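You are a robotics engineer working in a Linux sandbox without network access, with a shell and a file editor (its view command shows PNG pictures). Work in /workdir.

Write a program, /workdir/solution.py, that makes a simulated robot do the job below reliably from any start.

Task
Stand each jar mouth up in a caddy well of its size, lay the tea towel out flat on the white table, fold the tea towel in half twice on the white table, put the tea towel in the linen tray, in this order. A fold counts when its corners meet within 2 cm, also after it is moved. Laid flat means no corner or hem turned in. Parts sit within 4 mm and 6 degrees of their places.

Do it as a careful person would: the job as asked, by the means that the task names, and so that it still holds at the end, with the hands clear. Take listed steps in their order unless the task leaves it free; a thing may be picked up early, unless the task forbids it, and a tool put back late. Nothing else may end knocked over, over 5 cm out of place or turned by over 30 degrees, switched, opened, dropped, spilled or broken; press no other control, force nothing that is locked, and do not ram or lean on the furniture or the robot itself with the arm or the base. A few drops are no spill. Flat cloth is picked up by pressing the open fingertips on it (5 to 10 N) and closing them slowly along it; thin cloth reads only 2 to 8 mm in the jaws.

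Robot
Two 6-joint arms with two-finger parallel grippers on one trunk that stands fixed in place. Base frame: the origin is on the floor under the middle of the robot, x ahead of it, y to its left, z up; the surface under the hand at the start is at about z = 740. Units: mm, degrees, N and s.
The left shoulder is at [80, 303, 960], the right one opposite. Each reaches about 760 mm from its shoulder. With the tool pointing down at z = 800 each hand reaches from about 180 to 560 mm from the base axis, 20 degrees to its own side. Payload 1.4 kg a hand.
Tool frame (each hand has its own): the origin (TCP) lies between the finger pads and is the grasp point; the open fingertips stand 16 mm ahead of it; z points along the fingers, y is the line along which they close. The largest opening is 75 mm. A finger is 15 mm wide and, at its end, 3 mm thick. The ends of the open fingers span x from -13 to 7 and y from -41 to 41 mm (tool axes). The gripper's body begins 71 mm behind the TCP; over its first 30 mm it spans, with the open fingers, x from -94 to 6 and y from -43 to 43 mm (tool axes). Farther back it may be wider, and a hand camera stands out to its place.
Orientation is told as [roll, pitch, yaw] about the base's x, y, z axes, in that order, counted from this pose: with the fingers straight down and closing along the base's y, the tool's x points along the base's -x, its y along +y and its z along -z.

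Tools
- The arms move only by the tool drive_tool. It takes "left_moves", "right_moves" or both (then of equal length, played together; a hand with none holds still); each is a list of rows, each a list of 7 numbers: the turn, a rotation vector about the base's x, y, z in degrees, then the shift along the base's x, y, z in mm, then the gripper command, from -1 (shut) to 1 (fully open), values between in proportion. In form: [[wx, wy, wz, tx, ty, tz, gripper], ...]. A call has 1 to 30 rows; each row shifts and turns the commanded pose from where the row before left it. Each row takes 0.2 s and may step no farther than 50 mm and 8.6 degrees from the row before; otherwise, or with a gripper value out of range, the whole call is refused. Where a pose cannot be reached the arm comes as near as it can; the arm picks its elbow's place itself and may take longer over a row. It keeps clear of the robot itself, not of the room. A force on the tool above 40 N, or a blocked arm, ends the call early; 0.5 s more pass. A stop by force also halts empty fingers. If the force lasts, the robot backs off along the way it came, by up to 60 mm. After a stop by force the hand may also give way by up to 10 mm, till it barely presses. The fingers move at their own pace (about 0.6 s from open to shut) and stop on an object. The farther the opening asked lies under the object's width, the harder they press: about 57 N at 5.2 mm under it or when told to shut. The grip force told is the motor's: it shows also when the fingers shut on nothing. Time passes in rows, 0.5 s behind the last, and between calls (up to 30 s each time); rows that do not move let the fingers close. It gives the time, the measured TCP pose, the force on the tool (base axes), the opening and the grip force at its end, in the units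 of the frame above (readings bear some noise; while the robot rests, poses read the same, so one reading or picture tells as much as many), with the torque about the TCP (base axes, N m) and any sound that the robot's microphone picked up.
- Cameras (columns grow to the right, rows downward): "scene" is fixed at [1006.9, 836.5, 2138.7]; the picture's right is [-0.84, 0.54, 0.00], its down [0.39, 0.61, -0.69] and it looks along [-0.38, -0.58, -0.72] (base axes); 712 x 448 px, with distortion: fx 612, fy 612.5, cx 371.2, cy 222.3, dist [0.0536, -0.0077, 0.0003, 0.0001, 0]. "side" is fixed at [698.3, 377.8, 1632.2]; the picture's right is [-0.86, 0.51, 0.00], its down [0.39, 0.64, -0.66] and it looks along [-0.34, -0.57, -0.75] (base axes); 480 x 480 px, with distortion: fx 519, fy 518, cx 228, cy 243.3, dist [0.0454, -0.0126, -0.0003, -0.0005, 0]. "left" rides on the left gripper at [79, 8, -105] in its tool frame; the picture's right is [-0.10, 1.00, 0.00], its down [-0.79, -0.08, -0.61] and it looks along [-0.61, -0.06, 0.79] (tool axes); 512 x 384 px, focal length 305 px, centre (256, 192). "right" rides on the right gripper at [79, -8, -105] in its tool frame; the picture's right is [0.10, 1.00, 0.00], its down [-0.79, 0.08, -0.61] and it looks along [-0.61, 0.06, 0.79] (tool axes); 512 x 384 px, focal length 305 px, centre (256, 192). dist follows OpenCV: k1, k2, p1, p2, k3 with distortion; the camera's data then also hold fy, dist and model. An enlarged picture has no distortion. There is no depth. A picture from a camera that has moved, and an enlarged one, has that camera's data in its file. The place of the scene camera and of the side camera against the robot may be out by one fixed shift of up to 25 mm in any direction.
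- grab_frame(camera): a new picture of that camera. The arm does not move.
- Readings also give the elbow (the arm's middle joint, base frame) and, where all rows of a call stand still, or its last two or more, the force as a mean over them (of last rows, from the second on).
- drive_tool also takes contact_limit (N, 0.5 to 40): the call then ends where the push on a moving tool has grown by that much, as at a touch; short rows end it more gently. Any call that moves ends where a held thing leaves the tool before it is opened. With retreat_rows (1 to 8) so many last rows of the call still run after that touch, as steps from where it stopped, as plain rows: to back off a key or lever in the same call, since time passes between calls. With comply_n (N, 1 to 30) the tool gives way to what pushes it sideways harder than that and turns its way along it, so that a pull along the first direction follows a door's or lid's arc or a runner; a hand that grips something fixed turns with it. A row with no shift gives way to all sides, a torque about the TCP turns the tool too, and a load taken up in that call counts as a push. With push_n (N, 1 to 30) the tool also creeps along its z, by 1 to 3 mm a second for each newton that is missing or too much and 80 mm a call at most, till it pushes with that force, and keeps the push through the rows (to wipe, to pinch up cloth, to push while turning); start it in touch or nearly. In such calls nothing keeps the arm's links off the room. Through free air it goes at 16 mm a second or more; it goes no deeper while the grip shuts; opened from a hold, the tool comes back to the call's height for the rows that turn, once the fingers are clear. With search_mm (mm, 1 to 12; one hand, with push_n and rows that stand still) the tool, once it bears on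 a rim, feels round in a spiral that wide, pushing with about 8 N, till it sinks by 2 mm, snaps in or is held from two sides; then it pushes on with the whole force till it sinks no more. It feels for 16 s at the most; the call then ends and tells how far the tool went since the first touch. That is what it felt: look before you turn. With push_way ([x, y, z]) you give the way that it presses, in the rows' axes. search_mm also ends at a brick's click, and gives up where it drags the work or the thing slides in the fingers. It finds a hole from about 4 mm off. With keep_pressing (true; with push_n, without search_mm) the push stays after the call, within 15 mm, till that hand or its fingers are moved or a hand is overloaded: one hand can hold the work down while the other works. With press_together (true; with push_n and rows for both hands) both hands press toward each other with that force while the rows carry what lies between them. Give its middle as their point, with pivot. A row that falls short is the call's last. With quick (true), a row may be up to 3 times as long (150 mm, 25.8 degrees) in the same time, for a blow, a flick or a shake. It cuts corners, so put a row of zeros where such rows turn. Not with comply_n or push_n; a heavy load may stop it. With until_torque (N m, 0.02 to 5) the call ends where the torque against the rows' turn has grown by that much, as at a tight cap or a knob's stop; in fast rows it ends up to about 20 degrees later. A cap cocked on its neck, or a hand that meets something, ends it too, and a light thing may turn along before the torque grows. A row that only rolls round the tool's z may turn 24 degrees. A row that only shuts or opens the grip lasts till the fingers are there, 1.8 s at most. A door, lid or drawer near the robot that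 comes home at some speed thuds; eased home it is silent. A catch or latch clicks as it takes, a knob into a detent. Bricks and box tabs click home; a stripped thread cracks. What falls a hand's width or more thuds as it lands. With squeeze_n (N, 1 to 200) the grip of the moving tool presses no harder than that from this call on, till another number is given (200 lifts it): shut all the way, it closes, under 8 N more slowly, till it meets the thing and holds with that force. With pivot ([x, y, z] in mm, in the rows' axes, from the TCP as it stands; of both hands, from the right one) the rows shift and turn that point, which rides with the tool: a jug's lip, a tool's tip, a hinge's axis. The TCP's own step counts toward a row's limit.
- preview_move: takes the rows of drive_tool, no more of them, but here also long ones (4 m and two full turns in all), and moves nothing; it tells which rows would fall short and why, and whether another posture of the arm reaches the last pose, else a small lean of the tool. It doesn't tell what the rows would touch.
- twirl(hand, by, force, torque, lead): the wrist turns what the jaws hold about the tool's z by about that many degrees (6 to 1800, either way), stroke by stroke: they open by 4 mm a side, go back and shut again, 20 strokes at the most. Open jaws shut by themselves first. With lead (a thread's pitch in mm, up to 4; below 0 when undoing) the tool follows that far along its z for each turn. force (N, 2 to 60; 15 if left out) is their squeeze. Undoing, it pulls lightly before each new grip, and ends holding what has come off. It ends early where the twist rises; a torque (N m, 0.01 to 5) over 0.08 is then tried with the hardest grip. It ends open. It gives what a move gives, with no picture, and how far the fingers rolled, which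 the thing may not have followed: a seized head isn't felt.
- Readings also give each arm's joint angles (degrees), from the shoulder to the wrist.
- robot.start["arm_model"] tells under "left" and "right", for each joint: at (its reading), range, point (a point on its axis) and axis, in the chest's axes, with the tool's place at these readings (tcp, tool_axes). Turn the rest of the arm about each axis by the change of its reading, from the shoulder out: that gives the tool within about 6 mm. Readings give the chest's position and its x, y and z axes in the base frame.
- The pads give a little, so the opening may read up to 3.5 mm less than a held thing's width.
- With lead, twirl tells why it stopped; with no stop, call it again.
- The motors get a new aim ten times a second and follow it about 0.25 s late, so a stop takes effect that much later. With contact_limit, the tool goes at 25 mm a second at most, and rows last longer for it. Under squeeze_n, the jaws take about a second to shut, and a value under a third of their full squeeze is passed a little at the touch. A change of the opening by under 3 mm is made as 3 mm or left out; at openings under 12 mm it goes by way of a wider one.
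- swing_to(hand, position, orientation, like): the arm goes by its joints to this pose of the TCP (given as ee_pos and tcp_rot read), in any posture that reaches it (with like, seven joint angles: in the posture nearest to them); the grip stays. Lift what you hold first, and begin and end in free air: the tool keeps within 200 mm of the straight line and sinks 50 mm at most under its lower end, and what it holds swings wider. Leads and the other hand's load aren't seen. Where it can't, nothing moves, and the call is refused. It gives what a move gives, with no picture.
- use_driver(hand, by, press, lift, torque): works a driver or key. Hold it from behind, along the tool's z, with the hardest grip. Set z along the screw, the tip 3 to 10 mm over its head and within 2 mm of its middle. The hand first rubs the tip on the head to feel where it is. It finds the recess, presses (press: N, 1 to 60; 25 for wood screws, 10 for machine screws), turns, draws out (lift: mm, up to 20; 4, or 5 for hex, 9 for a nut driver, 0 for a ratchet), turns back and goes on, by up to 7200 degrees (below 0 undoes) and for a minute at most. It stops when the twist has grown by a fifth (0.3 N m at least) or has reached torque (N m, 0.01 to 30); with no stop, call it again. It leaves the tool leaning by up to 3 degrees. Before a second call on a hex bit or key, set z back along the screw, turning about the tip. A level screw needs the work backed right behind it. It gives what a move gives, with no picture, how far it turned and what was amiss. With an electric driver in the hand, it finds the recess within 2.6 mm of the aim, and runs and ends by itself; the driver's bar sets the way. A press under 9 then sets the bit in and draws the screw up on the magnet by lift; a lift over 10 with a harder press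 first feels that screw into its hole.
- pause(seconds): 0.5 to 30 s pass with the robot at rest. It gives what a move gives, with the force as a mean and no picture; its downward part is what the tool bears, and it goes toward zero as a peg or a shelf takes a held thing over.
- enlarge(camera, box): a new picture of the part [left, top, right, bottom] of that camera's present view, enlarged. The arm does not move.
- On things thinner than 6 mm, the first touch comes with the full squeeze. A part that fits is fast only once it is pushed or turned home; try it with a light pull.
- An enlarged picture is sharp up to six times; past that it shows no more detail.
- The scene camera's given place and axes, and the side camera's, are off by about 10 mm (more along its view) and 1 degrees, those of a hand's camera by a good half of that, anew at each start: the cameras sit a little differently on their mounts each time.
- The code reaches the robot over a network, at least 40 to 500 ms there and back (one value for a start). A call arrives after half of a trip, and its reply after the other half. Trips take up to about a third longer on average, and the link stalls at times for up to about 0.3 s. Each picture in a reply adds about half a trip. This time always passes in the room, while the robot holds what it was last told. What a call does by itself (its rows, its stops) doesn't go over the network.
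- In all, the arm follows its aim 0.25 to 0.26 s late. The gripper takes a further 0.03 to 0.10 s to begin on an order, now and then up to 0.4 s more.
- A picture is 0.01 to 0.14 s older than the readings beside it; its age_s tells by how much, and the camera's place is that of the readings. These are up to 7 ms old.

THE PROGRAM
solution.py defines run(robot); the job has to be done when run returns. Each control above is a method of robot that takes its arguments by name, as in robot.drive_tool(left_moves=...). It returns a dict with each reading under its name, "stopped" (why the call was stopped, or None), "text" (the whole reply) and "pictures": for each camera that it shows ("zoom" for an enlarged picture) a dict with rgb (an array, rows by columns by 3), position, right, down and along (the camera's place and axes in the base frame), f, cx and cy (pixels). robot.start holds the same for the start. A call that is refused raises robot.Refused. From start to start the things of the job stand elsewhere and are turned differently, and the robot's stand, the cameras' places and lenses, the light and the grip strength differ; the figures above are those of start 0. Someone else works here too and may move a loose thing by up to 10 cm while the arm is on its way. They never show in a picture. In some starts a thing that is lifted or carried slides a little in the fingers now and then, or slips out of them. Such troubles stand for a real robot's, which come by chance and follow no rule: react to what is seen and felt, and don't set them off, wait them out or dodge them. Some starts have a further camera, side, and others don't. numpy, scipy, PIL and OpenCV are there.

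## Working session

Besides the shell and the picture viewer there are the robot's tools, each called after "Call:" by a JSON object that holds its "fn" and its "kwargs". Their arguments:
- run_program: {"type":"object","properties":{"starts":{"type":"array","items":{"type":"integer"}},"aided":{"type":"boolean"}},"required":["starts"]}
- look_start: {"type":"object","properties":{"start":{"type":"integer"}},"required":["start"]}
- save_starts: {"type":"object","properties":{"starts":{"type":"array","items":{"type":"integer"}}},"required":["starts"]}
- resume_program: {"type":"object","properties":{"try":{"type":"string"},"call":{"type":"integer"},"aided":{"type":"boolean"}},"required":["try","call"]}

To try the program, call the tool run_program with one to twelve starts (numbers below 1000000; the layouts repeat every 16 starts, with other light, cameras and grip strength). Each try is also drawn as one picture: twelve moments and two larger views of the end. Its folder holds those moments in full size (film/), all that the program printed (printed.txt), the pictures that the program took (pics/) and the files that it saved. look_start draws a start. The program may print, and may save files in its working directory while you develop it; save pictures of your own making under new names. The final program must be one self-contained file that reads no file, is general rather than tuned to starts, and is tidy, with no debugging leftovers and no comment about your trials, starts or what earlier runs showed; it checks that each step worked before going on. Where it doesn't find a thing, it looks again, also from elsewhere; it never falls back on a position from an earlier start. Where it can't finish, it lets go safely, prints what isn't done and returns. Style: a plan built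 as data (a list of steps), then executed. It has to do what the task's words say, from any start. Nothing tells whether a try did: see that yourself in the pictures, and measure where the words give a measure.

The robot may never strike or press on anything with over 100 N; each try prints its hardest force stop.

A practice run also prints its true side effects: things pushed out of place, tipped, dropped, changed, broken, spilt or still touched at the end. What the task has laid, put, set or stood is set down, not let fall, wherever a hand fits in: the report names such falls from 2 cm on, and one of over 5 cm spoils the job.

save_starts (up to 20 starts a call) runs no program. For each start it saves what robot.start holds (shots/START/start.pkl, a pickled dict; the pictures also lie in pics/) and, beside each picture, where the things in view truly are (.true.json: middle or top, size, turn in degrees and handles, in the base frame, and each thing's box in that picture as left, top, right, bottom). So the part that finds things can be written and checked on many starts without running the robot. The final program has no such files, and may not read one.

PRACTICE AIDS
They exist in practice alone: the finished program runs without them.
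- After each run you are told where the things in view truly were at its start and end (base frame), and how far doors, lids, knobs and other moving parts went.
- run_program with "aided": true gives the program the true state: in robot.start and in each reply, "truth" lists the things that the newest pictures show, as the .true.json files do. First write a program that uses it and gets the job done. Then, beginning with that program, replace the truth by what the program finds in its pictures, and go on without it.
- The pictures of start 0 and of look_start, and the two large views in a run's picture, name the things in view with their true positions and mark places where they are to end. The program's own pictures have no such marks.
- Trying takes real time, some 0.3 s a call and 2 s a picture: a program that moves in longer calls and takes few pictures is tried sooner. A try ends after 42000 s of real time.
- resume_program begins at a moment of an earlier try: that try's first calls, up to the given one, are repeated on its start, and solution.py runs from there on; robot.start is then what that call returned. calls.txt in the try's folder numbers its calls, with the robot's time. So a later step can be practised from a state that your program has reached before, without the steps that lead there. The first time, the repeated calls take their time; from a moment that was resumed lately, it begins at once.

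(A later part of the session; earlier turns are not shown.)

View /workdir/view/a.png

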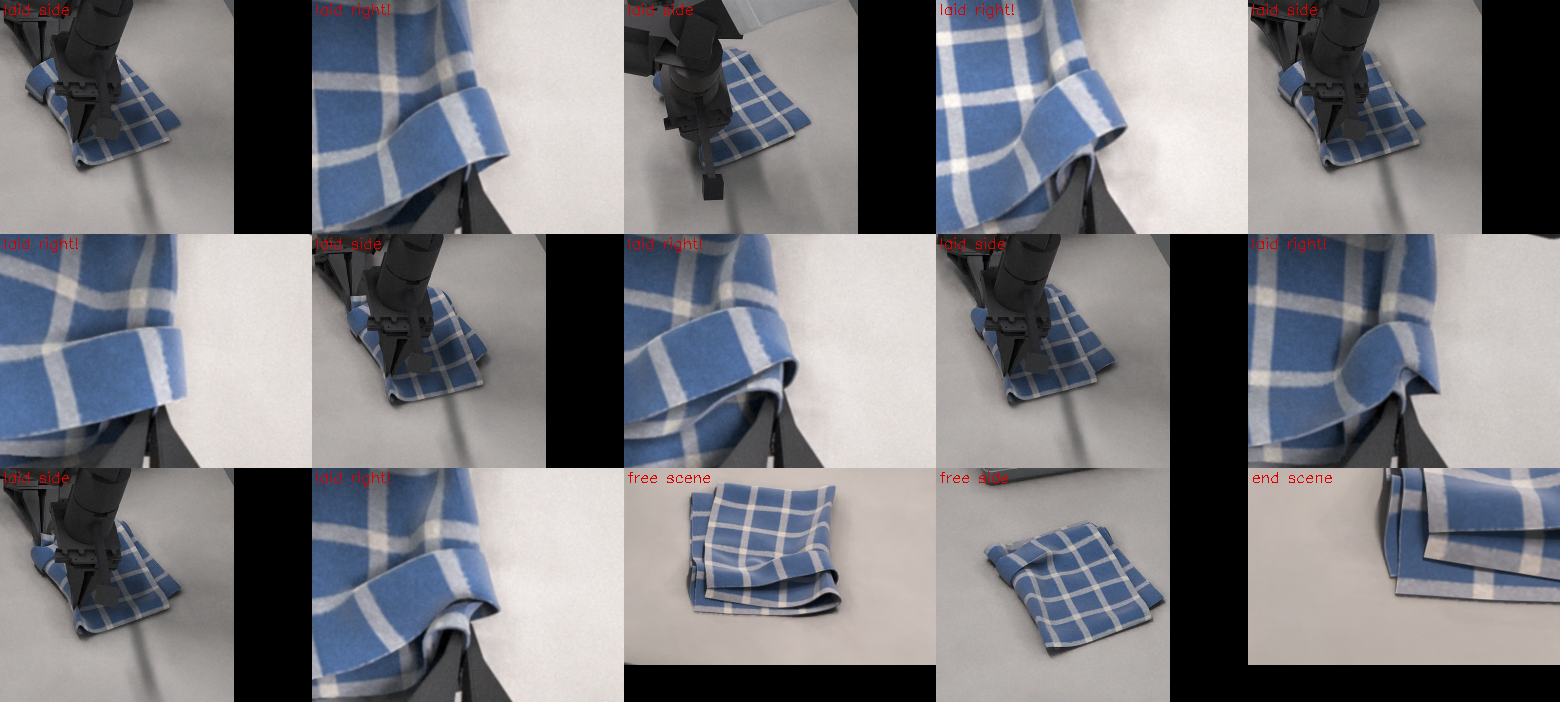

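```bash
cd /workdir
sed -n '/^class TowelWork/,$p' src/74*.py | sed -n 20,32p; cat src/80_plan.py; cat src/45_room.py; cat dev/x_full.py
```

```text
        if not haul:
            raise Trouble("the tea towel is out of reach")
        self.held, station.room.towel = np.zeros((0, 3)), table_points(station.room.table)[:, :2]
        try:
            haul.run(towel)
        except Trouble:
            station.let_go()
            return
        self.held = at_height([pull.track[-1] for pull in haul.pulls], TABLE_Z)
        tracks = [pull.track[min(TOP + 2, len(pull.track) - 2):] for pull in haul.pulls]
        station.room.towel = surroundings(np.linspace(tracks[0], tracks[-1], 6), 70)[:, :2]
        self.pale, *self.creases = [self.pale, *self.creases] @ turn_about(2, haul.turn).T
        way = unit(at_height(sum(pull.sweep for pull in haul.pulls), 0.0))
# ---------------------------------------------------------------------------------------- the plan

@dataclass
class Step:
    """A part of the job. If it fails and has tries left, the work goes on `back` steps before it."""
    aim: str
    action: Callable
    tries: int = 1
    back: int = 0


def make_plan(station):
    towel = TowelWork(station)
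    return [
        Step("find the things on the table", partial(survey, station), tries=3),
        Step("stand the jars in the caddy", partial(stand_jars, station)),
        Step("lay the tea towel out flat", towel.spread, tries=2),
        Step("fold the tea towel in half", towel.halve, tries=4, back=1),
        Step("fold the tea towel in half again", towel.quarter, tries=3, back=2),
        Step("put the tea towel in the linen tray", towel.stow, tries=3, back=3),
        Step("take the hands clear", station.park, tries=2),
    ]


def run(robot):
    station = Station(robot)
    plan, done = make_plan(station), 0
    while done < len(plan):
        step = plan[done]
        try:
            step.action()
            done += 1
        except (Trouble, ValueError, IndexError, cv2.error) as trouble:
            step.tries -= 1
            with suppress(Trouble):
                station.let_go()
                station.park()
            if not step.tries:
                print(f"Not done: {'; '.join(step.aim for step in plan[done:-1] or plan[-1:])} ({trouble}).")
                return
            done -= step.back
# ---------------------------------------------------------------------------------------- the room

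SAFE_RADIUS, SAFE_HEIGHT = 490.0, TABLE_Z + 105


class Room:
    """What is known to stand around the robot."""

    def __init__(self):
        self.table = self.tray = self.caddy = self.jars = None
        self.towel = np.zeros((0, 2))

    @property
    def free_wells(self):
        return [well for well in range(len(WELL_PLACES)) if all(jar.well != well for jar in self.jars)]

    def move_caddy(self, place):
        self.caddy.place[:] = place
        for jar in self.jars:
            if jar.well is not None:
                jar.foot = well_foot(self.caddy, jar.well)

    def from_towel(self, points):
        """Level distance from points to the towel, as it was last seen."""
        return KDTree(self.towel).query(points[..., :2])[0]

    def open_table(self, points):
        """How far the bare table reaches round points on it."""
        return np.min([self.free_space(points), self.tray.outside(points), -self.table.outside(points)], axis=0)

    def before_wall(self, points):
        """How far points lie short of the wall, which runs along the table's far edge."""
        away = self.table.axes[:, 1] * np.sign(self.table.axes[:, 1] @ self.table.middle)
        return TABLE_HALF[1] - (points - self.table.middle) @ away

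    def free_space(self, points, ignore=()):
        """Distance from points to the nearest thing, the table's top aside."""
        height = points[..., 2]
        beside = abs(points[..., :2] - TRUNK_MIDDLE) - TRUNK_HALF
        gaps = [outside_prism(outside_prism(beside[..., 0], beside[..., 1]),
                              np.maximum(height - TRUNK_TOP, TRUNK_BOTTOM - height)),
                norm(points[..., :2] - MAST_PLACE) - MAST_RADIUS - 30]
        if self.table:
            gaps.append(self.before_wall(points))
        if self.caddy and self.caddy not in ignore:
            gaps.append(outside_prism(self.caddy.outside(points), height - CADDY_TOP))
        if self.tray:
            gaps.append(outside_prism(abs(self.tray.outside(points) + 2) - 2, height - TRAY_TOP))
        if self.jars is None:
            gaps.append(height - SAFE_HEIGHT)
        for jar in self.jars or ():
            if jar not in ignore:
                gaps.append(jar.distance(points))
        return np.min(gaps, axis=0)

    def clearance(self, arm, joints, opening=FULL_OPENING, ignore=(), lift=0.0):
        """Distance from an arm to the nearest thing.

        The fingertips may touch the table, and count as higher by `lift` against all else.
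        """
        centres, radii = arm.balls(joints, opening)
        over_table = centres[..., 2] - TABLE_Z + np.where(radii < 6, 25, 0)
        gaps = np.minimum(self.free_space(centres + np.outer(radii < 9, lift * UP), ignore), over_table)
        if not self.table:
            gaps = np.minimum(gaps, SAFE_RADIUS - norm((centres - arm.base)[..., :2]))
        return np.minimum((gaps - radii).min(axis=-1), arm.own_gap(centres, radii))


def gap_between(arm, joints, other, other_joints, openings=(FULL_OPENING, FULL_OPENING)):
    """Distance between the two arms, as they are or, if that is less, as the robot reads them."""
    return np.minimum(*(ball_gap(*arm.balls(joints - share * arm.offset, openings[0]),
                                 *other.balls(other_joints - share * other.offset, openings[1])) for share in (0, 1)))


def ball_gap(mine, my_radii, theirs, their_radii):
    squares = ((mine ** 2).sum(-1)[..., :, None] + (theirs ** 2).sum(-1)[..., None, :]
               - 2 * mine @ np.swapaxes(theirs, -1, -2))
    return (np.sqrt(np.maximum(squares, 0)) - my_radii[:, None] - their_radii).min(axis=(-1, -2))


LENIENT,MAX_HAULS=True,10
class Enough(Exception): pass
def corner_gaps(c):
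    d=norm(c[:,None]-c); return [int(d[i,j]) for i,j in ((0,1),(3,2),(0,3),(1,2),(0,2),(1,3))]
def instrument(robot,st):
    aided=bool(robot.truth)
    if aided: trace_jars(robot,st); film_hauls(robot,st)
    def seen(tw,*a,**k):
        c=towel_truth(st,robot) if aided else None; tw.tag='t%03d'%robot.n; draw_towel(st,tw,tw.tag+'.png',c); q=tw.corners; st.last_towel=tw
        r=(tw.tag,'area %.2f seen %.2f rag %.0f'%(tw.area/TOWEL_AREA,tw.share_seen,tw.raggedness),'sides',side_lengths(q).round())
        if aided: r+=('true',corner_gaps(c),(c[:,2]-740).round(),'err',norm(q[:,None,:2]-c[:,:2]).min(0).round(),robot.known['tea towel'].get('lies_open'))
        save(st,tw.tag); return r
    trace('see_towel',seen)
    trace('run',lambda r,*a:...,Haul)
    moved=Towel.has_moved; alarm=[False]
    def has_moved(tw,view):
        cloth,bare=cloth_and_bare(tw.room,tw.grid,view); r=moved(tw,view)
        n=int((bare&cv2.erode(tw.mask,disc(11))).sum()),int((cloth&(1-cv2.dilate(tw.mask,disc(14)))&cv2.dilate(tw.mask,disc(40))).sum())
        if r or n[0]>20: say('has_moved',r,n)
        if r: r=alarm[0]=not alarm[0]
        return r
    Towel.has_moved=has_moved
    old=TowelWork.haul; count=[0]
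    def haul(self,choices):
        count[0]+=1
        if count[0]>MAX_HAULS: raise Enough()
        return old(self,choices)
    TowelWork.haul=haul
    trace('best_haul',lambda h,*a:h and (show_haul(h),[k for k,v in globals().items() if v is h.kind]))
def experiment(robot):
    plain=make_plan
    def traced_plan(st):
        instrument(robot,st); plan=plain(st)
        for k,step in enumerate(plan):
            def action(f=step.action,step=step,k=k):
                say('STEP',step.aim)
                try: f()
                except Trouble as e: say('STEP FAILED',e); raise
                except Enough: raise
                except Exception: print(traceback.format_exc()); raise
                save(st,'step%d'%k)
            step.action=action
        return plan
    globals()['make_plan']=traced_plan
    if LENIENT:
        FLAT.raggedness=18
        HALVED.least,HALVED.most,HALVED.raggedness=(170,285),(215,335),25
        QUARTERED.least,QUARTERED.most,QUARTERED.raggedness=(110,140),(200,240),40
    try: real_run(robot)
    except Enough: say('ENOUGH')
```

```bash
cd /workdir; cat > /tmp/e.py <<'E'
import sys; sys.path.insert(0,'/workdir/dev')
from ed import *
F='74_towel_steps.py'
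sub(F,("GRIP_ALONG, GRIP_INWARD, CREASE_ROLL, SLIDE_LAG = 31.0, 13.0, 2.5, 7 * DEG","GRIP_ALONG, GRIP_INWARD, SLIDE_LAG = 31.0, 13.0, 7 * DEG\nCREASE_ROLL, DOUBLE_CREASE_ROLL = 4.0, 14.0"),
 ("[24, 24, 16, 10, 8, 8, 8, 10, 14, 18, 18]","[8, 8, 8, 8, 8, 8, 8, 10, 14, 18, 18]"))
between(F,'def doublings(','@dataclass\nclass Shape','''def doublings(station, towel, closed_side):
    """Ways to fold the halved towel again by its middle line, laying it away from the robot with the hook's camera behind."""
    ends, along, size = max(middle_lines(towel.corners), key=lambda line: -left_of(line[1])[0])
    order, near, options = np.argsort(ends @ closed_side), left_of(along), []
    edge, inward = ends[order[0]], unit(ends[order[1]] - ends[order[0]])
    mark = Patch(at_height(edge + 4 * CHECK * near, CLOTH_Z + 3), np.array([-near, inward]), towel.pale_way(), (4 * CHECK, 26))
    grips = ends + np.outer(np.array([28, 42])[order] * [1, -1], along) + DOUBLE_CREASE_ROLL * near
    for option in lays(station, grips, [near] * 2, along, size, CREASE_PINCH, size[0] - 48):
        pinch = replace(option.pulls[order[1]], mark=replace(mark, spot=(4 * CHECK, 140)))
        hook = replace(hook_pull(option.pulls[order[0]], pinch), mark=mark, flips=(np.pi * (near @ left_of(inward) < 0),))
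        options.append(Option(option.cost, [hook, pinch, hooking_pulls(hook, pinch.arm)], Doubling))
    return options


def towings(station, towel, closed_side):
    """Ways to tow the folded towel over the rim into the tray, by the middle of its first crease."""
    tray, (middle, axes, half) = station.room.tray, towel.frame(closed_side)
    grip = middle + (half[0] - GRIP_ALONG) * axes[:, 0]
    grip[2] = TRAY_FLOOR if tray.outside(grip) < 0 else TABLE_Z
    way = tray.axes[:, 1] * np.sign(tray.axes[:, 1] @ (tray.middle - middle))
    end = at_height(tray.middle, TRAY_FLOOR) + (half[0] - GRIP_ALONG + 10) * way
    curve = CubicHermiteSpline([0, 1], [grip, end], norm(end - grip) * np.array([axes[:, 0], way]))
    shares, heights = [0, 0.04, 0.11, 0.27, 0.46, 0.64, 0.79, 0.91, 1], [0, 12, 30, 47, 47, 46, 40, 30, TOWING_PINCH.drop]
    track, headings = curve(shares) + np.outer(heights, UP), np.unwrap(bearing(curve(shares, 1)))
    return [Option(reach_cost(station.room, arm, track).max(), [Pull(arm, TOWING_PINCH, track, headings, 5 * way + 10 * UP)])
            for arm in station.arms if np.ptp(headings) < 75 * DEG]


def halving_cost(station, placed):
    """How awkward it is to halve a flat towel whose length runs along its own x."""
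    spots = [placed([(0, y)]) for y in (TOWEL_WIDTH / 2 - 20, 20 - TOWEL_WIDTH / 2)]
    return 2 * np.min([working_cost(station.room, arms, spots).sum(axis=-1) for arms in itertools.permutations(station.arms)], axis=0)


def towing_cost(station, placed):
    """How crooked the way into the tray is for a towel whose first crease faces its own x."""
    tray, middle, edge = station.room.tray, placed([(0, 0)])[..., 0, :], placed([(TOWEL_LENGTH / 4, 0)])[..., 0, :]
    onward = bearing(tray.middle - edge)
    return 12 * (wrap(onward - bearing(edge - middle)) ** 2 + wrap(onward - bearing(tray.axes[:, 1]), np.pi) ** 2)


def doubling_cost(station, placed):
    """How awkward it is to fold a halved towel whose crease faces its own x, and to tow it from there."""
    middle, edge = placed([(0, 0)])[..., 0, :], placed([(-TOWEL_LENGTH / 4, 0)])[..., 0, :]
    costs = [norm((middle[..., :2] - [470, -35 * side]) / [35, 60]) ** 2 + (wrap(bearing(edge - middle) / DEG - 80 * side, 360) / 15) ** 2
             for side in (1, -1)]
    for_hook = station.room.free_space(at_height(placed([(-200, -90), (-200, 90), (-290, -40), (-290, 40)]), TABLE_Z + 75))
    return np.min(costs, axis=0) + 3 * np.exp((30 - for_hook.min(axis=-1)) / 20) + np.minimum(towing_cost(station, placed), 40) / 4


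def resting_pulls(station, middles, turns, half, facing):
    """Pulls that move a towel along with some middles and turns: a small one by one hand, any other by two."""
    for angle in np.arange(0, 360, 15) * DEG:
        if half.max() < 125:
            yield from ([Pull(arm, WIDE_TOUCH, middles, angle + turns, 10 * UP, flips=(0.0,))] for arm in station.arms)
        else:
            radius = ((half - 25) / (abs(heading(angle - facing)[:2]) + 1e-6)).min()
            spokes = heading(angle + turns) * (radius + 5 * np.sign(np.arange(len(turns))))[:, None]
            yield [Pull(arm, RESTING_TOUCH, track, angle + np.pi / 2 + 0.5 * (turns + turns.mean()), 10 * UP)
                   for arm, track in zip(station.arms, [middles + spokes, middles - spokes])]


def slides(station, towel, front, cost_of, gain):
    """Ways to slide and turn the towel to where it lies better by `gain` at least. Its own x points to the `front`."""
    room, options, shares = station.room, [], np.linspace(0, 1, 6)
    middle, axes, half = towel.frame(front)
    facing, outline = bearing(axes[:, 0]), rectangle_outline(half, 0, 40, None, 0).points
    present = cost_of(station, lambda points: middle + at_height(points, 0.0) @ axes.T)
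    for placing, goal, goal_axes in best_places(room, outline, facing, partial(cost_of, station), 10):
        if not options and placing > present - gain:
            break
        turn = np.clip(wrap(bearing(goal_axes[:, 0]) - facing), -100 * DEG, 100 * DEG)
        turns, middles = shares * (turn + np.clip(turn, -SLIDE_LAG, SLIDE_LAG)), middle + np.outer(shares, goal - middle)
        swept = middles[:, None] + outline @ np.swapaxes(turn_about(2, facing + turns), 1, 2)
        placing += 3 * np.exp(-room.open_table(swept).min() / 10)
        for pulls in resting_pulls(station, middles, turns, half, facing):
            arms, tracks = [pull.arm for pull in pulls], [pull.track for pull in pulls]
            crossing = np.exp(-5 * unit(tracks[0] - tracks[-1])[:, 1].min())
            options.append(Option(placing + crossing + working_cost(room, arms, tracks).max(), pulls, Slide))
    return sorted(options, key=lambda option: option.cost)[:60]


''')
between(F,'class TowelWork:','    def spread(self)','''class TowelWork:
    """The steps with the towel. After each haul it is looked at anew; `closed_side` is the way that its first crease faces."""

    def __init__(self, station):
        self.station, self.held, self.closed_side = station, np.zeros((0, 3)), np.zeros(3)

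    @cached_property
    def towel(self):
        return see_towel(self.station, self.station.room.towel)

    def haul(self, choices):
        """Carries out the best haul from the first list of ways that has a feasible one."""
        station, towel = self.station, self.towel
        haul = next(filter(None, (best_haul(station, options) for options in choices)), None)
        del self.towel
        if not haul:
            raise Trouble("the tea towel is out of reach")
        self.held, station.room.towel = np.zeros((0, 3)), table_points(station.room.table)[:, :2]
        try:
            haul.run(towel)
        except Trouble:
            station.let_go()
            return
        pulls = list(haul.pulls.values())
        self.held = at_height([pull.track[-1] for pull in pulls], TABLE_Z)
        tracks = [pull.track[min(TOP + 2, len(pull.track) - 2):] for pull in pulls]
        station.room.towel = surroundings(np.linspace(tracks[0], tracks[-1], 6), 70)[:, :2]
        self.closed_side = turn_about(2, haul.turn) @ self.closed_side
        if pulls[0].kind is MIDDLE_PINCH:
            self.closed_side = unit(at_height(sum(pull.sweep for pull in pulls), 0.0))

    def haul_in_place(self, ways, front, cost_of, patience):
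        """Carries out one of the `ways`, or else a slide, if the towel lies awkwardly for them."""
        slide = partial(slides, self.station, self.towel, front, cost_of)
        self.haul(choice() for choice in (partial(slide, 3.0 * 2 ** patience), ways, partial(slide, -np.inf)))

''')
s=open('/workdir/src/'+F).read(); s=s[:s.index('    def fold(self')]+'''    def halve(self):
        for attempt in range(5):
            if FLAT.fits(self.towel):
                length = max(np.diff(self.towel.corners, axis=0), key=norm)
                self.haul_in_place(partial(halvings, self.station, self.towel), length, halving_cost, attempt)
        if not HALVED.fits(self.towel):
            raise Trouble("the corners of the first fold do not meet")

    def quarter(self):
        for attempt in range(6):
            if HALVED.fits(self.towel):
                self.haul_in_place(partial(doublings, self.station, self.towel, self.closed_side), self.closed_side, doubling_cost, attempt)
        if not QUARTERED.fits(self.towel):
            raise Trouble("the corners of the second fold do not meet")

    def stow(self):
        station, room = self.station, self.station.room
        for attempt in range(6):
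            locate_tray(station, station.overlook(station.arms, room.tray.middle + square_steps(240, 60)))
            self.haul_in_place(partial(towings, station, self.towel, self.closed_side), self.closed_side, towing_cost, attempt)
            locate_tray(station, self.towel.views)
            if not QUARTERED.fits(self.towel):
                raise Trouble("the folds have come apart")
            if room.tray.outside(self.towel.outline).max() < 0:
                return
        raise Trouble("the tea towel does not lie within the tray")


'''
open('/workdir/src/'+F,'w').write(s)
sub('72_towel_haul.py',("TOWING_PINCH = ","WIDE_TOUCH = Pinch(opening=70, lead=0, strictness=30, within=8, drop=0, force=2, firmness=30)\nTOWING_PINCH = "),
 ("""        self.approach(towel)
        self.press(self.arms, RESTING_TOUCH.force)""","""        force = self.pulls[self.arms[0]].kind.force
        self.approach(towel)
        self.press(self.arms, force)"""),("press=RESTING_TOUCH.force, rest=2","press=force, rest=2"))
sub('70_towel_see.py',("    def corner_patches(",'''    def frame(self, front):
        """The middle of the oblong, its axes with x along those sides that point most to the `front`, and its half size."""
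        middle, sides = self.corners.mean(axis=0), np.roll(self.corners, -1, axis=0) - self.corners
        axes = turn_about(2, bearing(max(unit(sides - np.roll(sides, 2, axis=0)), key=lambda way: way @ front)))
        return middle, axes, abs((self.corners - middle) @ axes).mean(axis=0)[:2]

    def corner_patches('''))
E
python3 /tmp/e.py; grep -n "def wrap" -A3 src/00_head.py; grep -n "def unit" -A3 src/00_head.py; grep -n "^class Box" -A32 src/40_find.py; grep -n "TRAY_" src/*.py | head -5
cat > dev/x_r.py <<'E'
def experiment(robot):
    st=take_over(robot,'/workdir/runs/026_start1/t325.pk'); watch_work(st,False); lenient()
    w=TowelWork(st); w.closed_side=np.array([0,1.,0]); st.room.towel=np.array([[450.,0]])+square_steps(150,50)[:,:2]
    def shots(l): c=towel_truth(st,SPY); film(st,surroundings(w.towel.middle,125),['scene','side'],l); film(st,surroundings(c.mean(0),45),['scene'],l)
    w.haul([doublings(st,w.towel,w.closed_side)]); shots('folded'); w.stow(); shots('stowed')
E
python3 build.py x_r.py
cat > dev/t57.py <<'E'
import sys,pickle,time,glob,numpy as np; sys.path.insert(0,'/workdir/dev'); import sol; from sol import *
sys.modules['__main__'].__dict__.update({k:v for k,v in sol.__dict__.items() if isinstance(v,type)})
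np.set_printoptions(precision=1,suppress=True,linewidth=200,legacy='1.25')
class T(Towel):
    def __init__(s,m,f,a,b):
        o=heading(f); l=left_of(o); s.corners=at_height(m,740.)+np.array([a*o-b*l,a*o+b*l,-a*o+b*l,-a*o-b*l]); s.closed=o
    def pale_way(s): return np.array([1.,1,0])
def chain(st,t,ways,cost,size):
    for k in range(5):
        t0=time.time(); sl=partial(slides,st,t,t.closed,cost); h=next(filter(None,(best_haul(st,c()) for c in (partial(sl,3.*2**k),partial(ways,t),partial(sl,-np.inf)))),None)
        print('   ',t.corners.mean(0)[:2].round(),round(bearing(t.closed)/DEG),h and show_haul(h),'%.0fs'%(time.time()-t0),flush=True)
        if not isinstance(h,Slide): return h,t
        turn=h.turn-np.clip(h.turn/2,-SLIDE_LAG,SLIDE_LAG); t=T(np.mean([p.track[-1] for p in h.pulls.values()],0),bearing(t.closed)+turn,*size)
    return None,t
if __name__=='__main__':
    st,known=pickle.load(open('/workdir/runs/026_start1/t325.pk','rb'))
    chain(st,T([499,-24],np.pi/2,96,78),lambda t:towings(st,t,t.closed),towing_cost,(96,78))
E
cd dev; python3 t57.py
```

```text
60:def wrap(angle, period=2 * np.pi):
61-    return (angle + period / 2) % period - period / 2
62-
63-
41:def unit(v):
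42-    v = np.asarray(v, float)
43-    return v / np.maximum(norm(v), 1e-9)[..., None]
44-
src/35_calib.py:6:TRAY_HALF, TRAY_TOP, TRAY_FLOOR = np.array([127.5, 107.5]), TABLE_Z + 25, TABLE_Z + 4
src/35_calib.py:55:        rim = rectangle_outline(TRAY_HALF, TRAY_TOP, 7, (0.3, 0.4, 0.3), inset=18, is_rim=True)
src/35_calib.py:56:        return cls(place, TRAY_HALF, TRAY_TOP, [rim])
src/40_find.py:144:    lines = grid.merge(views, (TRAY_TOP + TRAY_FLOOR) / 2, dark_line)
src/40_find.py:146:    return best_rectangle(grid, lambda normal: lines, TRAY_HALF - 2, table.outside(grid.points) < -30)
3175 linesTraceback (most recent call last):
  File "/workdir/dev/t57.py", line 17, in <module>
    chain(st,T([499,-24],np.pi/2,96,78),lambda t:towings(st,t,t.closed),towing_cost,(96,78))
    ~~~~~^^^^^^^^^^^^^^^^^^^^^^^^^^^^^^^^^^^^^^^^^^^^^^^^^^^^^^^^^^^^^^^^^^^^^^^^^^^^^^^^^^^
  File "/workdir/dev/t57.py", line 11, in chain
    print('   ',t.corners.mean(0)[:2].round(),round(bearing(t.closed)/DEG),h and show_haul(h),'%.0fs'%(time.time()-t0),flush=True)
                                                                                 ^^^^^^^^^
NameError: name 'show_haul' is not defined
```

```bash
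cd /workdir; cat > /tmp/e.py <<'E'
import sys; sys.path.insert(0,'/workdir/dev')
from ed import *
F='74_towel_steps.py'
sub(F,("    way = tray.axes[:, 1] * np.sign(tray.axes[:, 1] @ (tray.middle - middle))\n","    way = max(heading(tray.place[2] + np.arange(4) * np.pi / 2), key=lambda way: way @ (tray.middle - middle + 100 * axes[:, 0]))\n"),
 ("wrap(onward - bearing(tray.axes[:, 1]), np.pi)","wrap(onward - tray.place[2], np.pi / 2)"))
E
python3 /tmp/e.py; python3 build.py x_r.py; grep -n "sol.py" build.py; cd dev; sed -i 's/^class T(Towel):/exec(open("\/workdir\/dev\/kit3.py").read())\nclass T(Towel):/' t57.py; python3 t57.py
```

```text
3175 lines
3:open('/workdir/dev/sol.py','w').write(s)
    [499. -24.] 90 Slide WIDE_TOUCH c18.3 gap999 turn107 r [499 -24]>[545 -65] 2s
    [545. -65.] -170 Slide WIDE_TOUCH c17.3 gap999 turn77 r [545 -65]>[485 -45] 1s
    [485. -46.] -100 Haul TOWING c3.3 gap999 turn10 r [ 473 -109]>[ 448 -428] 1s
```

Call:
{"fn": "resume_program", "kwargs": {"try": "053_start1", "call": 377, "aided": true}}

```text
start 1: the program ran to its end; ended at 1064 s after 125 calls; force stops 0; side effects: none; picture: runs/075_start1/film.png
truly, at the start (base frame, mm): jar caddy middle [563.0, 397.0, 757.0], turned -108.0 degrees; small washed jar middle [315.0, 358.0, 773.0], turned 122.0 degrees; small washed jar middle [332.0, 94.0, 773.0], turned -70.0 degrees; large washed jar middle [498.0, 188.0, 787.0], turned 0.0 degrees; large washed jar middle [415.0, 139.0, 787.0], turned -31.0 degrees; tea towel middle [500.0, -30.0, 761.0], its own corners [[495.0, -18.0, 745.0], [471.0, -165.0, 755.0], [515.0, -67.0, 799.0], [549.0, 115.0, 741.0]], 24% lying open; white table top [542.0, -35.0, 740.0], turned 90.0 degrees; tray top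 [442.0, -355.0, 744.0], turned -90.0 degrees; linen tray middle [442.0, -355.0, 752.0], turned -90.0 degrees
truly, at the end (base frame, mm): jar caddy middle [559.0, 400.0, 757.0], turned -108.0 degrees; small washed jar middle [512.0, 415.0, 783.0], turned 52.0 degrees; small washed jar middle [453.0, 433.0, 783.0], turned -5.0 degrees; large washed jar middle [581.0, 392.0, 797.0], turned 5.0 degrees; large washed jar middle [655.0, 369.0, 797.0], turned -1.0 degrees; tea towel middle [427.0, -357.0, 750.0], its own corners [[504.0, -268.0, 745.0], [502.0, -269.0, 747.0], [492.0, -256.0, 749.0], [506.0, -274.0, 745.0]], 26% lying open; white table top [542.0, -35.0, 740.0], turned 90.0 degrees; tray top [442.0, -355.0, 744.0], turned -90.0 degrees
```

```bash
cd /workdir; dev/r2.sh 1; grep see_towel runs/075_start1/out.txt | cut -c1-220
```

```text
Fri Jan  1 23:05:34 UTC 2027
runs/075_start1/
HAUL Doubling HOOK c19.8 gap38 turn-3 r [442 -62]>[562 -78] l [422 55]>[544 66]
sight right [ 7 -1] true corners [[3.0 6.0] [5.0 13.0]]
HAUL Hooking HOOK c6.6 gap32 turn59 r [ 370 -150]>[442 -62] l [304 -52]>[308 -68]
sight left [10 4] true corners [[3.0 6.0] [5.0 13.0]]
pinch [[0 23 6]] [r 45.6 0 l 7.0 38] [[298 -59 7] [300 -60 12] [605 -83 6] [610 -73 1]] [5 11 312 305 307 310]
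done [[305 -104 1] [302 -111 3] [600 -84 4] [605 -76 1]] [8 10 301 299 296 305] [r 2.3 60 l 64.4 0] 
sight left [-3 -8] true corners [[6.0 -6.0] [10.0 1.0]]
pinch [[10 0 15]] [r 2.3 60 l 2.0 60] [[304 -104 1] [299 -104 1] [598 -66 3] [604 -62 2]] [5 7 304 302 297 308]
carry [[0 6 5] [3 -4 1]] [r 2.3 60 l 2.0 60] [[464 -127 2] [471 -123 5] [469 -131 2] [453 -118 1]] [9 21 14 9 6 19]
done [[466 -125 1] [467 -122 4] [474 -129 2] [456 -118 1]] [4 21 12 10 9 12] local [[0 -1 -1] [2 1 2] [5 -9 0] [-6 9 -1]]
HAUL Slide WIDE_TOUCH c13.6 gap999 turn107 l [499 -17]>[582 175]
done [[685 125 1] [681 128 5] [691 133 2] [678 115 1]] [7 21 11 11 10 14] local [[0 -1 -1] [2 3 3] [8 0 0] [-10 -2 -1]]
HAUL Slide WIDE_TOUCH c31.8 gap999 turn66 l [575 165]>[484 34]
done [[600 71 1] [596 72 4] [600 81 3] [599 60 1]] [5 21 11 10 10 13] local [[0 -1 -1] [0 2 2] [7 5 1] [-7 -7 -1]]
HAUL Haul TOWING c3.0 gap999 turn35 r [455 -4]>[ 436 -411]
pinch [[9 18 4]] [r 3.5 60] [[598 71 1] [595 71 4] [598 81 3] [597 59 1]] [4 22 12 10 10 13]
carry [[-1 2 -1]] [r 3.5 60] [[509 -260 5] [508 -261 7] [499 -248 8] [512 -267 5]] [2 23 8 16 16 7]
done [[510 -259 5] [508 -260 7] [498 -247 9] [512 -265 5]] [3 23 6 17 17 7] local [[1 3 -2] [2 1 0] [-11 -9 2] [7 5 -2]]
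[8 801s r10 c2] see_towel ('t008', 'area 0.49 seen 1.00 rag 10', 'sides', array([185., 310., 193., 315.]), 'true', [8, 10, 312, 309, 308, 314], array([1., 1., 5., 1.]), 'err', array([ 6.,  3.,  2., 11.]), 0.5)
[59 923s r390 c10] see_towel ('t059', 'area 0.23 seen 1.00 rag 11', 'sides', array([203., 126., 193., 158.]), 'true', [4, 21, 12, 10, 9, 12], array([1., 4., 2., 1.]), 'err', array([10., 12.,  4., 22.]), 0.26)
[81 971s r503 c14] see_towel ('t081', 'area 0.21 seen 1.00 rag 10', 'sides', array([146., 183., 126., 197.]), 'true', [7, 21, 11, 11, 10, 14], array([1., 5., 2., 1.]), 'err', array([15., 10., 13., 23.]), 0.26)
[99 1011s r578 c18] see_towel ('t099', 'area 0.20 seen 1.00 rag 24', 'sides', array([146., 190., 129., 177.]), 'true', [5, 21, 11, 10, 10, 13], array([1., 4., 3., 1.]), 'err', array([10.,  6.,  7., 19.]), 0.27)
[122 1061s r711 c22] see_towel ('t122', 'area 0.22 seen 1.00 rag 11', 'sides', array([169., 153., 183., 150.]), 'true', [3, 23, 6, 17, 17, 7], array([5., 7., 9., 5.]), 'err', array([ 5.,  5., 12., 11.]), 0.26)
```

View /workdir/view/a.png

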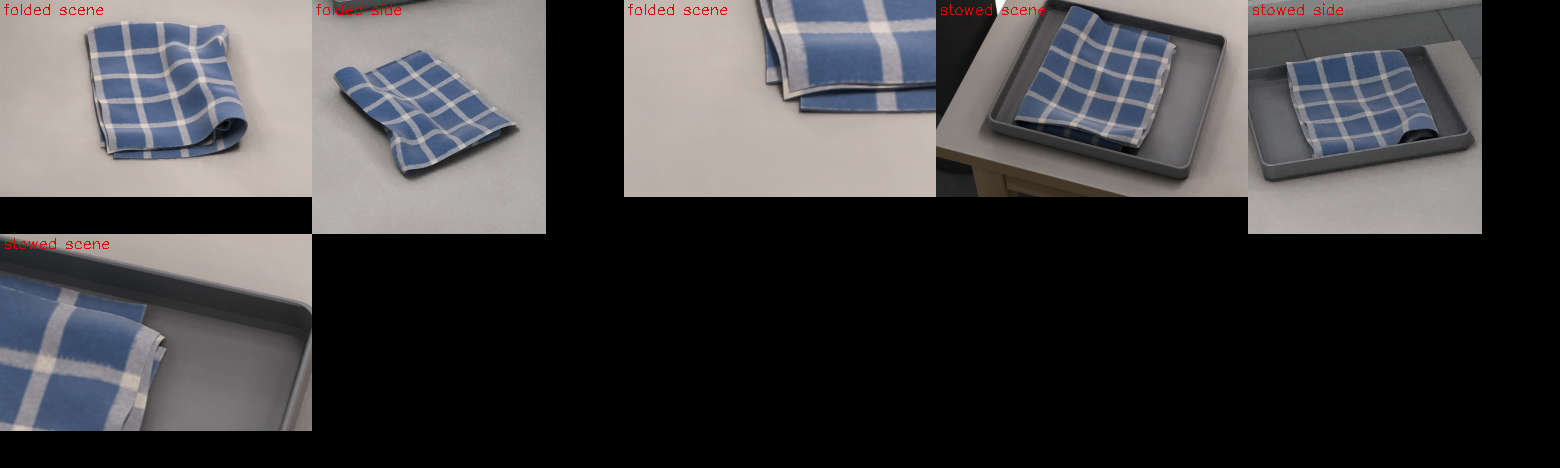

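```bash
cd /workdir
cat > /tmp/e.py <<'E'
import sys; sys.path.insert(0,'/workdir/dev')
from ed import *
sub('74_towel_steps.py',("[8, 8, 8, 8, 8, 8, 8, 10, 14, 18, 18]","[13, 13, 10, 8, 8, 8, 8, 10, 14, 18, 18]"),("[0, 0, 15, 35, 50, 50, 50, 52, 60, 72, 75]","[0, 0, 18, 45, 65, 65, 65, 67, 73, 82, 85]"))
E
python3 /tmp/e.py; ls -d --full-time runs/025* runs/026* runs/027* | cut -c36-; for d in runs/026_*; do echo $d; grep -a "see_towel\|best_haul\|STEP\|TROUBLE\|ENOUGH" $d/out.txt | dev/c.sh | awk '/lay the tea/{f=1} f' | sed 's/see_towel//; s/best_haul//; s/area//; s/sides//' | cut -d' ' -f5- | cut -c1-125 | head -14; done
```

```text
01-01 14:30:28.516420077 +0000 runs/025_start4
01-01 14:30:37.976420529 +0000 runs/026_start1
01-01 14:30:37.936420528 +0000 runs/026_start10
01-01 14:30:37.920420527 +0000 runs/026_start13
01-01 14:30:37.956420529 +0000 runs/026_start14
01-01 14:30:37.860420524 +0000 runs/026_start18
01-01 14:30:37.888420525 +0000 runs/026_start21
01-01 14:30:37.836420523 +0000 runs/026_start27
01-01 14:30:37.872420524 +0000 runs/026_start28
01-01 14:30:37.996420530 +0000 runs/026_start3
01-01 14:30:37.900420526 +0000 runs/026_start8
01-01 14:30:39.332420594 +0000 runs/027_start1
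runs/026_start1
the tea towel out flat
 0.20 seen 1.00 rag 20  [132 212 136 204] true [149 194 143 116 75 290] [ 5 15 59 1] err [75 25 84 37] 0.24
gap52 l [529 103]>[366 290] r [492 -96]>[ 291 -135] [TIP_PINCH]
 0.40 seen 1.00 rag 142  [290 259 290 259] true [200 239 240 270 72 376] [1 4 3 1] err [86 27 40 16] 0.46
gap74 r [478 38]>[ 680 -142] l [344 222]>[680 130] []
 0.74 seen 1.00 rag 23  [302 321 311 269] true [218 285 257 294 346 391] [ 1 46 2 1] err [64 42 41 5] 0.76
gap39 l [ 424 -103]>[288 150] r [ 667 -140]>[ 288 -122] []
 0.84 seen 1.00 rag 9  [304 338 311 322] true [277 316 314 289 440 402] [12 32 9 3] err [ 5 53 29 7] 0.86
gap90 r [590 -96]>[ 680 -142] l [583 149]>[680 130] []
 0.97 seen 1.00 rag 11  [390 307 371 312] true [386 394 302 312 492 500] [16 1 1 1] err [19 7 6 3] 0.98
gap89 l [328 121]>[288 150] r [ 323 -122]>[ 288 -122] []
 0.99 seen 1.00 rag 9  [383 316 382 308] true [393 395 314 304 499 502] [7 1 1 3] err [11 2 9 5] 0.99
the tea towel in half
gap81 r [ 441 -133]>[ 562 -146] l [457 146]>[562 134] [FIRST_FOLD_PINCH]
runs/026_start10
the tea towel out flat
 0.15 seen 1.00 rag 11  [130 226 78 171] true [141 157 100 102 72 241] [ 1 6 49 2] err [96 26 60 37] 0.22
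gap64 l [527 64]>[335 283] r [ 465 -101]>[ 260 -142] [TIP_PINCH]
the tea towel has been moved
 0.15 seen 1.00 rag 12  [128 208 84 176] true [141 157 100 102 72 241] [ 1 6 49 2] err [85 30 58 42] 0.22
gap43 l [523 68]>[335 283] r [468 -97]>[ 260 -142] [PEELING_PINCH]
 0.30 seen 1.00 rag 92  [292 214 292 214] true [261 201 133 230 77 283] [1 9 1 7] err [128 14 50 99] 0.35
gap58 l [292 187]>[335 283] r [273 -43]>[ 260 -142] [TIP_PINCH]
 0.41 seen 1.00 rag 112  [234 399 234 399] true [364 309 169 273 170 392] [1 1 1 1] err [111 10 126 62] 0.47
gap57 r [247 -82]>[ 670 -127] l [441 -20]>[670 145] []
 0.98 seen 1.00 rag 17  [313 391 303 383] true [387 371 309 296 482 488] [ 1 1 12 18] err [ 2 4 12 17] 0.97
the tea towel in half
gap74 r [ 521 -134]>[ 553 -130] l [507 141]>[553 146] [FIRST_FOLD_PINCH]
 0.49 seen 1.00 rag 22  [309 197 298 201] true [10 46 311 310 301 320] [ 3 1 1 20] err [13 16 12 44] 0.51
runs/026_start13
the tea towel out flat
 0.22 seen 1.00 rag 91  [168 260 168 260] true [163 163 116 123 65 278] [ 1 26 46 1] err [136 31 130 38] 0.24


gap21 r [ 401 -324]>[ 745 -240] l [ 271 -348]>[467 91] [TIP_PINCH]
a move fell short: stopped in row 26 right hand: the arm was blocked forearm on the other arm; the commanded pose is now the 
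a move fell short: stopped in row 26 right hand: the arm was blocked forearm on the other arm; the commanded pose is now the 
a move fell short: stopped in row 26 right hand: the arm was blocked forearm on the other arm; the commanded pose is now the 
a move fell short: stopped in row 26 right hand: the arm was blocked forearm on the other arm; the commanded pose is now the 
 0.23 seen 0.91 rag 17  [135 195 222 143] true [119 251 198 167 260 237] [27 18 1 59] err [26 42 6 49] 0.34
gap34 r [ 439 -210]>[ 745 -240] l [493 -55]>[467 91] [PEELING_PINCH]
something slipped from the fingers
something slipped from the fingers
something slipped from the fingers
runs/026_start14
the tea towel out flat
 0.21 seen 1.00 rag 34  [153 235 131 207] true [158 182 117 99 75 274] [ 1 22 45 1] err [98 40 71 61] 0.25
gap82 l [418 72]>[324 285] r [ 362 -122]>[ 249 -140] [TIP_PINCH]
 0.52 seen 1.00 rag 166  [370 268 370 268] true [217 368 263 249 110 390] [1 1 1 1] err [112 33 1 56] 0.55
gap123 r [453 -14]>[ 566 -147] l [285 219]>[627 197] []
 0.98 seen 1.00 rag 9  [301 382 316 384] true [366 378 314 295 489 473] [1 1 1 1] err [ 6 28 11 5] 0.98
the tea towel in half
gap15 r [333 67]>[ 507 -108] l [610 48]>[602 152] [FIRST_FOLD_PINCH]
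 0.49 seen 1.00 rag 26  [196 308 190 320] true [30 31 316 300 295 318] [ 1 16 1 1] err [14 14 20 27] 0.51
the corners of the fold do not meet
the tea towel out flat
gap87 l [459 193]>[246 145] r [369 -24]>[ 246 -127] []
 0.38 seen 1.00 rag 143  [311 287 311 287] true [204 286 297 142 291 162] [16 8 1 4] err [ 96 172 100 48] 0.43
gap108 l [262 159]>[324 285] r [476 16]>[ 249 -140] [TIP_PINCH]
runs/026_start18
the tea towel out flat
 0.21 seen 1.00 rag 32  [125 252 124 231] true [168 188 105 99 95 268] [ 1 20 58 1] err [107 56 39 60] 0.24
gap59 r [ 468 -112]>[ 569 -229] l [560 79]>[644 196] [TIP_PINCH]
 0.63 seen 1.00 rag 186  [386 298 386 298] true [384 262 287 226 166 432] [1 3 1 1] err [ 2 1 168 60] 0.66
gap155 l [403 61]>[327 243] r [ 583 -202]>[ 266 -102] []
 1.00 seen 1.00 rag 12  [313 391 307 385] true [375 374 297 313 491 475] [11 1 1 1] err [ 9 6 3 26] 0.98
the tea towel in half

gap185 r [ 542 -136]>[ 576 -169] l [595 188]>[637 176] []
something slipped from the fingers
something slipped from the fingers
something slipped from the fingers
something slipped from the fingers
 1.00 seen 1.00 rag 18  [308 385 315 391] true [383 374 311 298 486 486] [10 1 1 1] err [ 0 8 9 12] 0.98
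runs/026_start21
the tea towel out flat
 0.24 seen 1.00 rag 49  [147 276 150 263] true [173 184 99 113 92 270] [ 1 15 52 1] err [99 72 41 57] 0.24
gap86 l [ 521 -100]>[277 123] r [ 406 -305]>[ 277 -309] [TIP_PINCH]
 0.52 seen 1.00 rag 156  [252 444 252 444] true [335 360 273 303 92 454] [1 7 1 4] err [177 12 186 23] 0.54
gap126 r [ 265 -274]>[ 655 -132] l [ 441 -125]>[655 140] []
the fingers do not catch the towel
the fingers do not catch the towel
 0.51 seen 1.00 rag 192  [362 291 362 291] true [313 373 273 273 106 450] [1 4 1 2] err [103 12 18 25] 0.51
gap110 r [ 279 -264]>[ 655 -132] l [ 448 -135]>[655 140] []
 0.96 seen 1.00 rag 13  [309 390 293 377] true [384 392 319 275 489 488] [1 1 1 1] err [ 8 8 19 4] 0.96
gap89 l [299 130]>[262 122] r [ 301 -117]>[ 262 -150] []
something slipped from the fingers
something slipped from the fingers
something slipped from the fingers
runs/026_start27
runs/026_start28
the tea towel out flat
 0.18 seen 1.00 rag 30  [ 92 196 120 279] true [165 172 90 95 90 254] [ 1 24 54 1] err [92 28 72 47] 0.23
gap75 l [426 37]>[319 287] r [ 352 -140]>[ 244 -138] [TIP_PINCH]
 0.52 seen 1.00 rag 171  [327 299 327 299] true [233 338 241 311 123 383] [1 1 1 1] err [123 38 1 65] 0.55
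gap106 r [478 11]>[ 653 -145] l [304 200]>[653 127] []
 0.86 seen 1.00 rag 37  [302 344 304 359] true [335 316 230 303 404 433] [1 1 1 1] err [68 5 7 23] 0.88
gap61 l [ 392 -155]>[241 127] r [ 632 -162]>[ 241 -145] []
something slipped from the fingers
something slipped from the fingers
something slipped from the fingers
something slipped from the fingers
 0.88 seen 1.00 rag 39  [365 301 355 305] true [350 330 228 291 410 442] [1 1 1 1] err [63 4 10 28] 0.89
gap58 l [ 400 -174]>[241 127] r [ 634 -164]>[ 241 -145] []
 0.94 seen 1.00 rag 23  [380 313 372 296] true [375 382 312 278 499 459] [1 1 1 9] err [ 7 19 2 4] 0.97
runs/026_start3
the tea towel out flat
 0.22 seen 1.00 rag 45  [112 262 149 206] true [122 193 129 93 95 249] [ 1 24 83 1] err [ 76 40 100 52] 0.22
gap43 r [ 536 -152]>[ 602 -218] l [568 52]>[677 208] [TIP_PINCH]
the tea towel has been moved
 0.19 seen 1.00 rag 50  [121 239 148 203] true [122 193 129 93 95 249] [ 1 24 83 1] err [75 29 95 62] 0.22
gap38 l [572 55]>[306 273] r [ 534 -126]>[ 306 -159] [PEELING_PINCH]
 0.48 seen 1.00 rag 155  [356 264 356 264] true [241 366 229 265 143 403] [1 1 1 1] err [145 21 2 54] 0.54
gap135 r [503 3]>[ 681 -137] l [307 201]>[681 135] []
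 0.87 seen 1.00 rag 40  [386 284 315 319] true [390 314 284 269 483 405] [4 1 1 1] err [ 7 8 42 58] 0.88
gap178 l [408 175]>[360 234] r [ 430 -141]>[ 299 -111] []
 0.99 seen 1.00 rag 9  [312 385 313 382] true [375 379 310 313 491 488] [ 1 1 1 12] err [ 5 11 6 5] 0.99
the tea towel in half

gap59 l [ 310 -116]>[289 153] r [ 559 -159]>[ 289 -119] []
runs/026_start8
the tea towel out flat
 0.21 seen 1.00 rag 26  [137 230 152 194] true [131 160 114 93 60 245] [ 1 25 47 3] err [74 32 73 73] 0.25
gap62 l [406 26]>[331 278] r [ 366 -163]>[ 256 -148] [TIP_PINCH]
 0.41 seen 1.00 rag 155  [256 358 256 358] true [212 352 294 284 85 366] [ 1 44 1 7] err [160 16 133 24] 0.46
gap113 r [470 13]>[ 665 -133] l [300 215]>[665 139] []
 0.75 seen 1.00 rag 17  [310 338 282 284] true [328 335 152 311 356 432] [3 4 1 1] err [112 5 10 19] 0.77
gap48 l [ 420 -138]>[253 137] r [ 661 -154]>[ 253 -135] []
 0.86 seen 1.00 rag 48  [397 242 350 314] true [314 367 290 309 441 463] [21 6 8 1] err [70 3 6 30] 0.87
gap57 l [ 245 -140]>[265 110] r [ 571 -135]>[ 326 -235] []
 0.98 seen 1.00 rag 27  [388 313 395 296] true [392 361 306 305 489 481] [8 7 1 1] err [ 3 6 5 25] 0.98
gap191 r [ 594 -164]>[ 635 -166] l [509 160]>[574 179] []
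 1.00 seen 1.00 rag 21  [392 315 390 304] true [390 368 287 308 498 466] [1 1 1 1] err [ 1 5 2 38] 1.0
gap35 l [567 184]>[253 137] r [323 138]>[ 253 -135] []
 0.98 seen 1.00 rag 15  [380 308 392 308] true [392 362 300 301 487 477] [2 2 1 1] err [ 9 5 12 30] 0.98
```

```bash
cd /workdir; cat > dev/mont.py <<'E'
import sys,glob,cv2,numpy as np
n=int(sys.argv[1]); size=int(sys.argv[2]); rows=[]
for d in sys.argv[3:]:
    fs=sorted(glob.glob(d+'/t[0-9]*.png'),key=lambda f:int(f.split('/t')[-1][:-4]))[:n]
    if not fs: continue
    ims=[cv2.resize(cv2.imread(f),(size,size),interpolation=cv2.INTER_AREA) for f in fs]; cv2.putText(ims[0],d.split('start')[-1].strip('/'),(3,size-6),0,.6,(0,0,200),2)
    rows.append(np.hstack(ims+[0*ims[0]]*(n-len(ims))))
cv2.imwrite('/workdir/view/a.png',np.vstack(rows))
E
python3 dev/mont.py 6 260 runs/026_start{1,10,14,18,21,28,3,8}
```

```text
Traceback (most recent call last):
  File "/workdir/dev/mont.py", line 4, in <module>
    fs=sorted(glob.glob(d+'/t[0-9]*.png'),key=lambda f:int(f.split('/t')[-1][:-4]))[:n]
       ~~~~~~^^^^^^^^^^^^^^^^^^^^^^^^^^^^^^^^^^^^^^^^^^^^^^^^^^^^^^^^^^^^^^^^^^^^^^
  File "/workdir/dev/mont.py", line 4, in <lambda>
    fs=sorted(glob.glob(d+'/t[0-9]*.png'),key=lambda f:int(f.split('/t')[-1][:-4]))[:n]
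                                                       ~~~^^^^^^^^^^^^^^^^^^^^^^^^
ValueError: invalid literal for int() with base 10: '369h'
```

View /workdir/view/a.png

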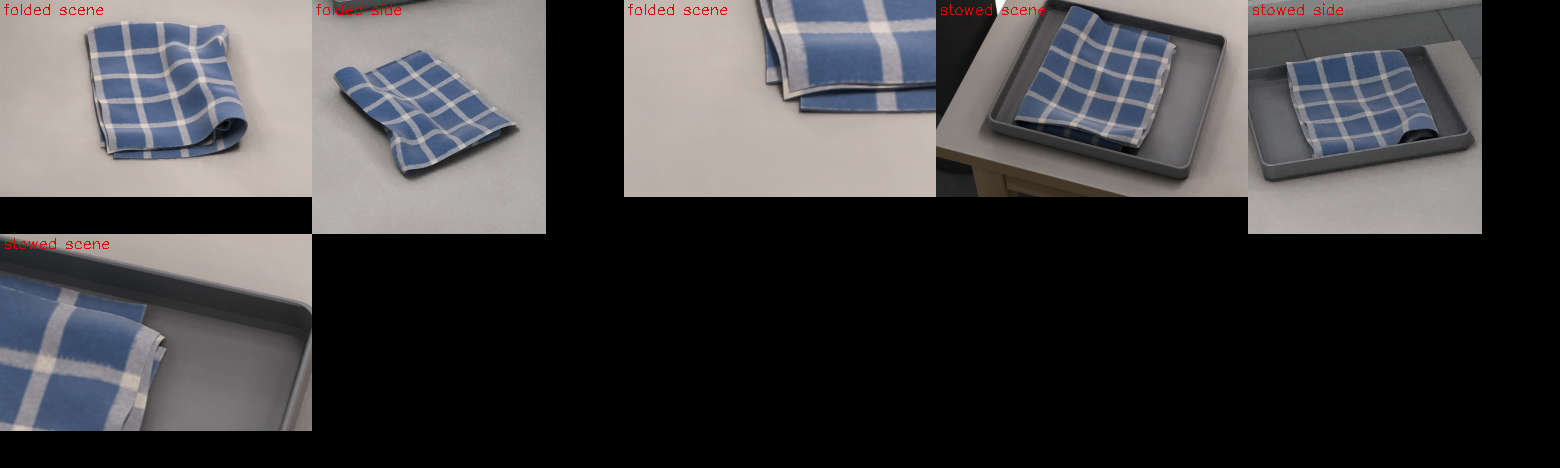

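```bash
cd /workdir; sed -i "s#/t\[0-9\]\*.png#/t*[0-9].png#" dev/mont.py; python3 dev/mont.py 7 250 runs/026_start{1,10,14,18,21,28,3,8}
```

```text
(no output)
```

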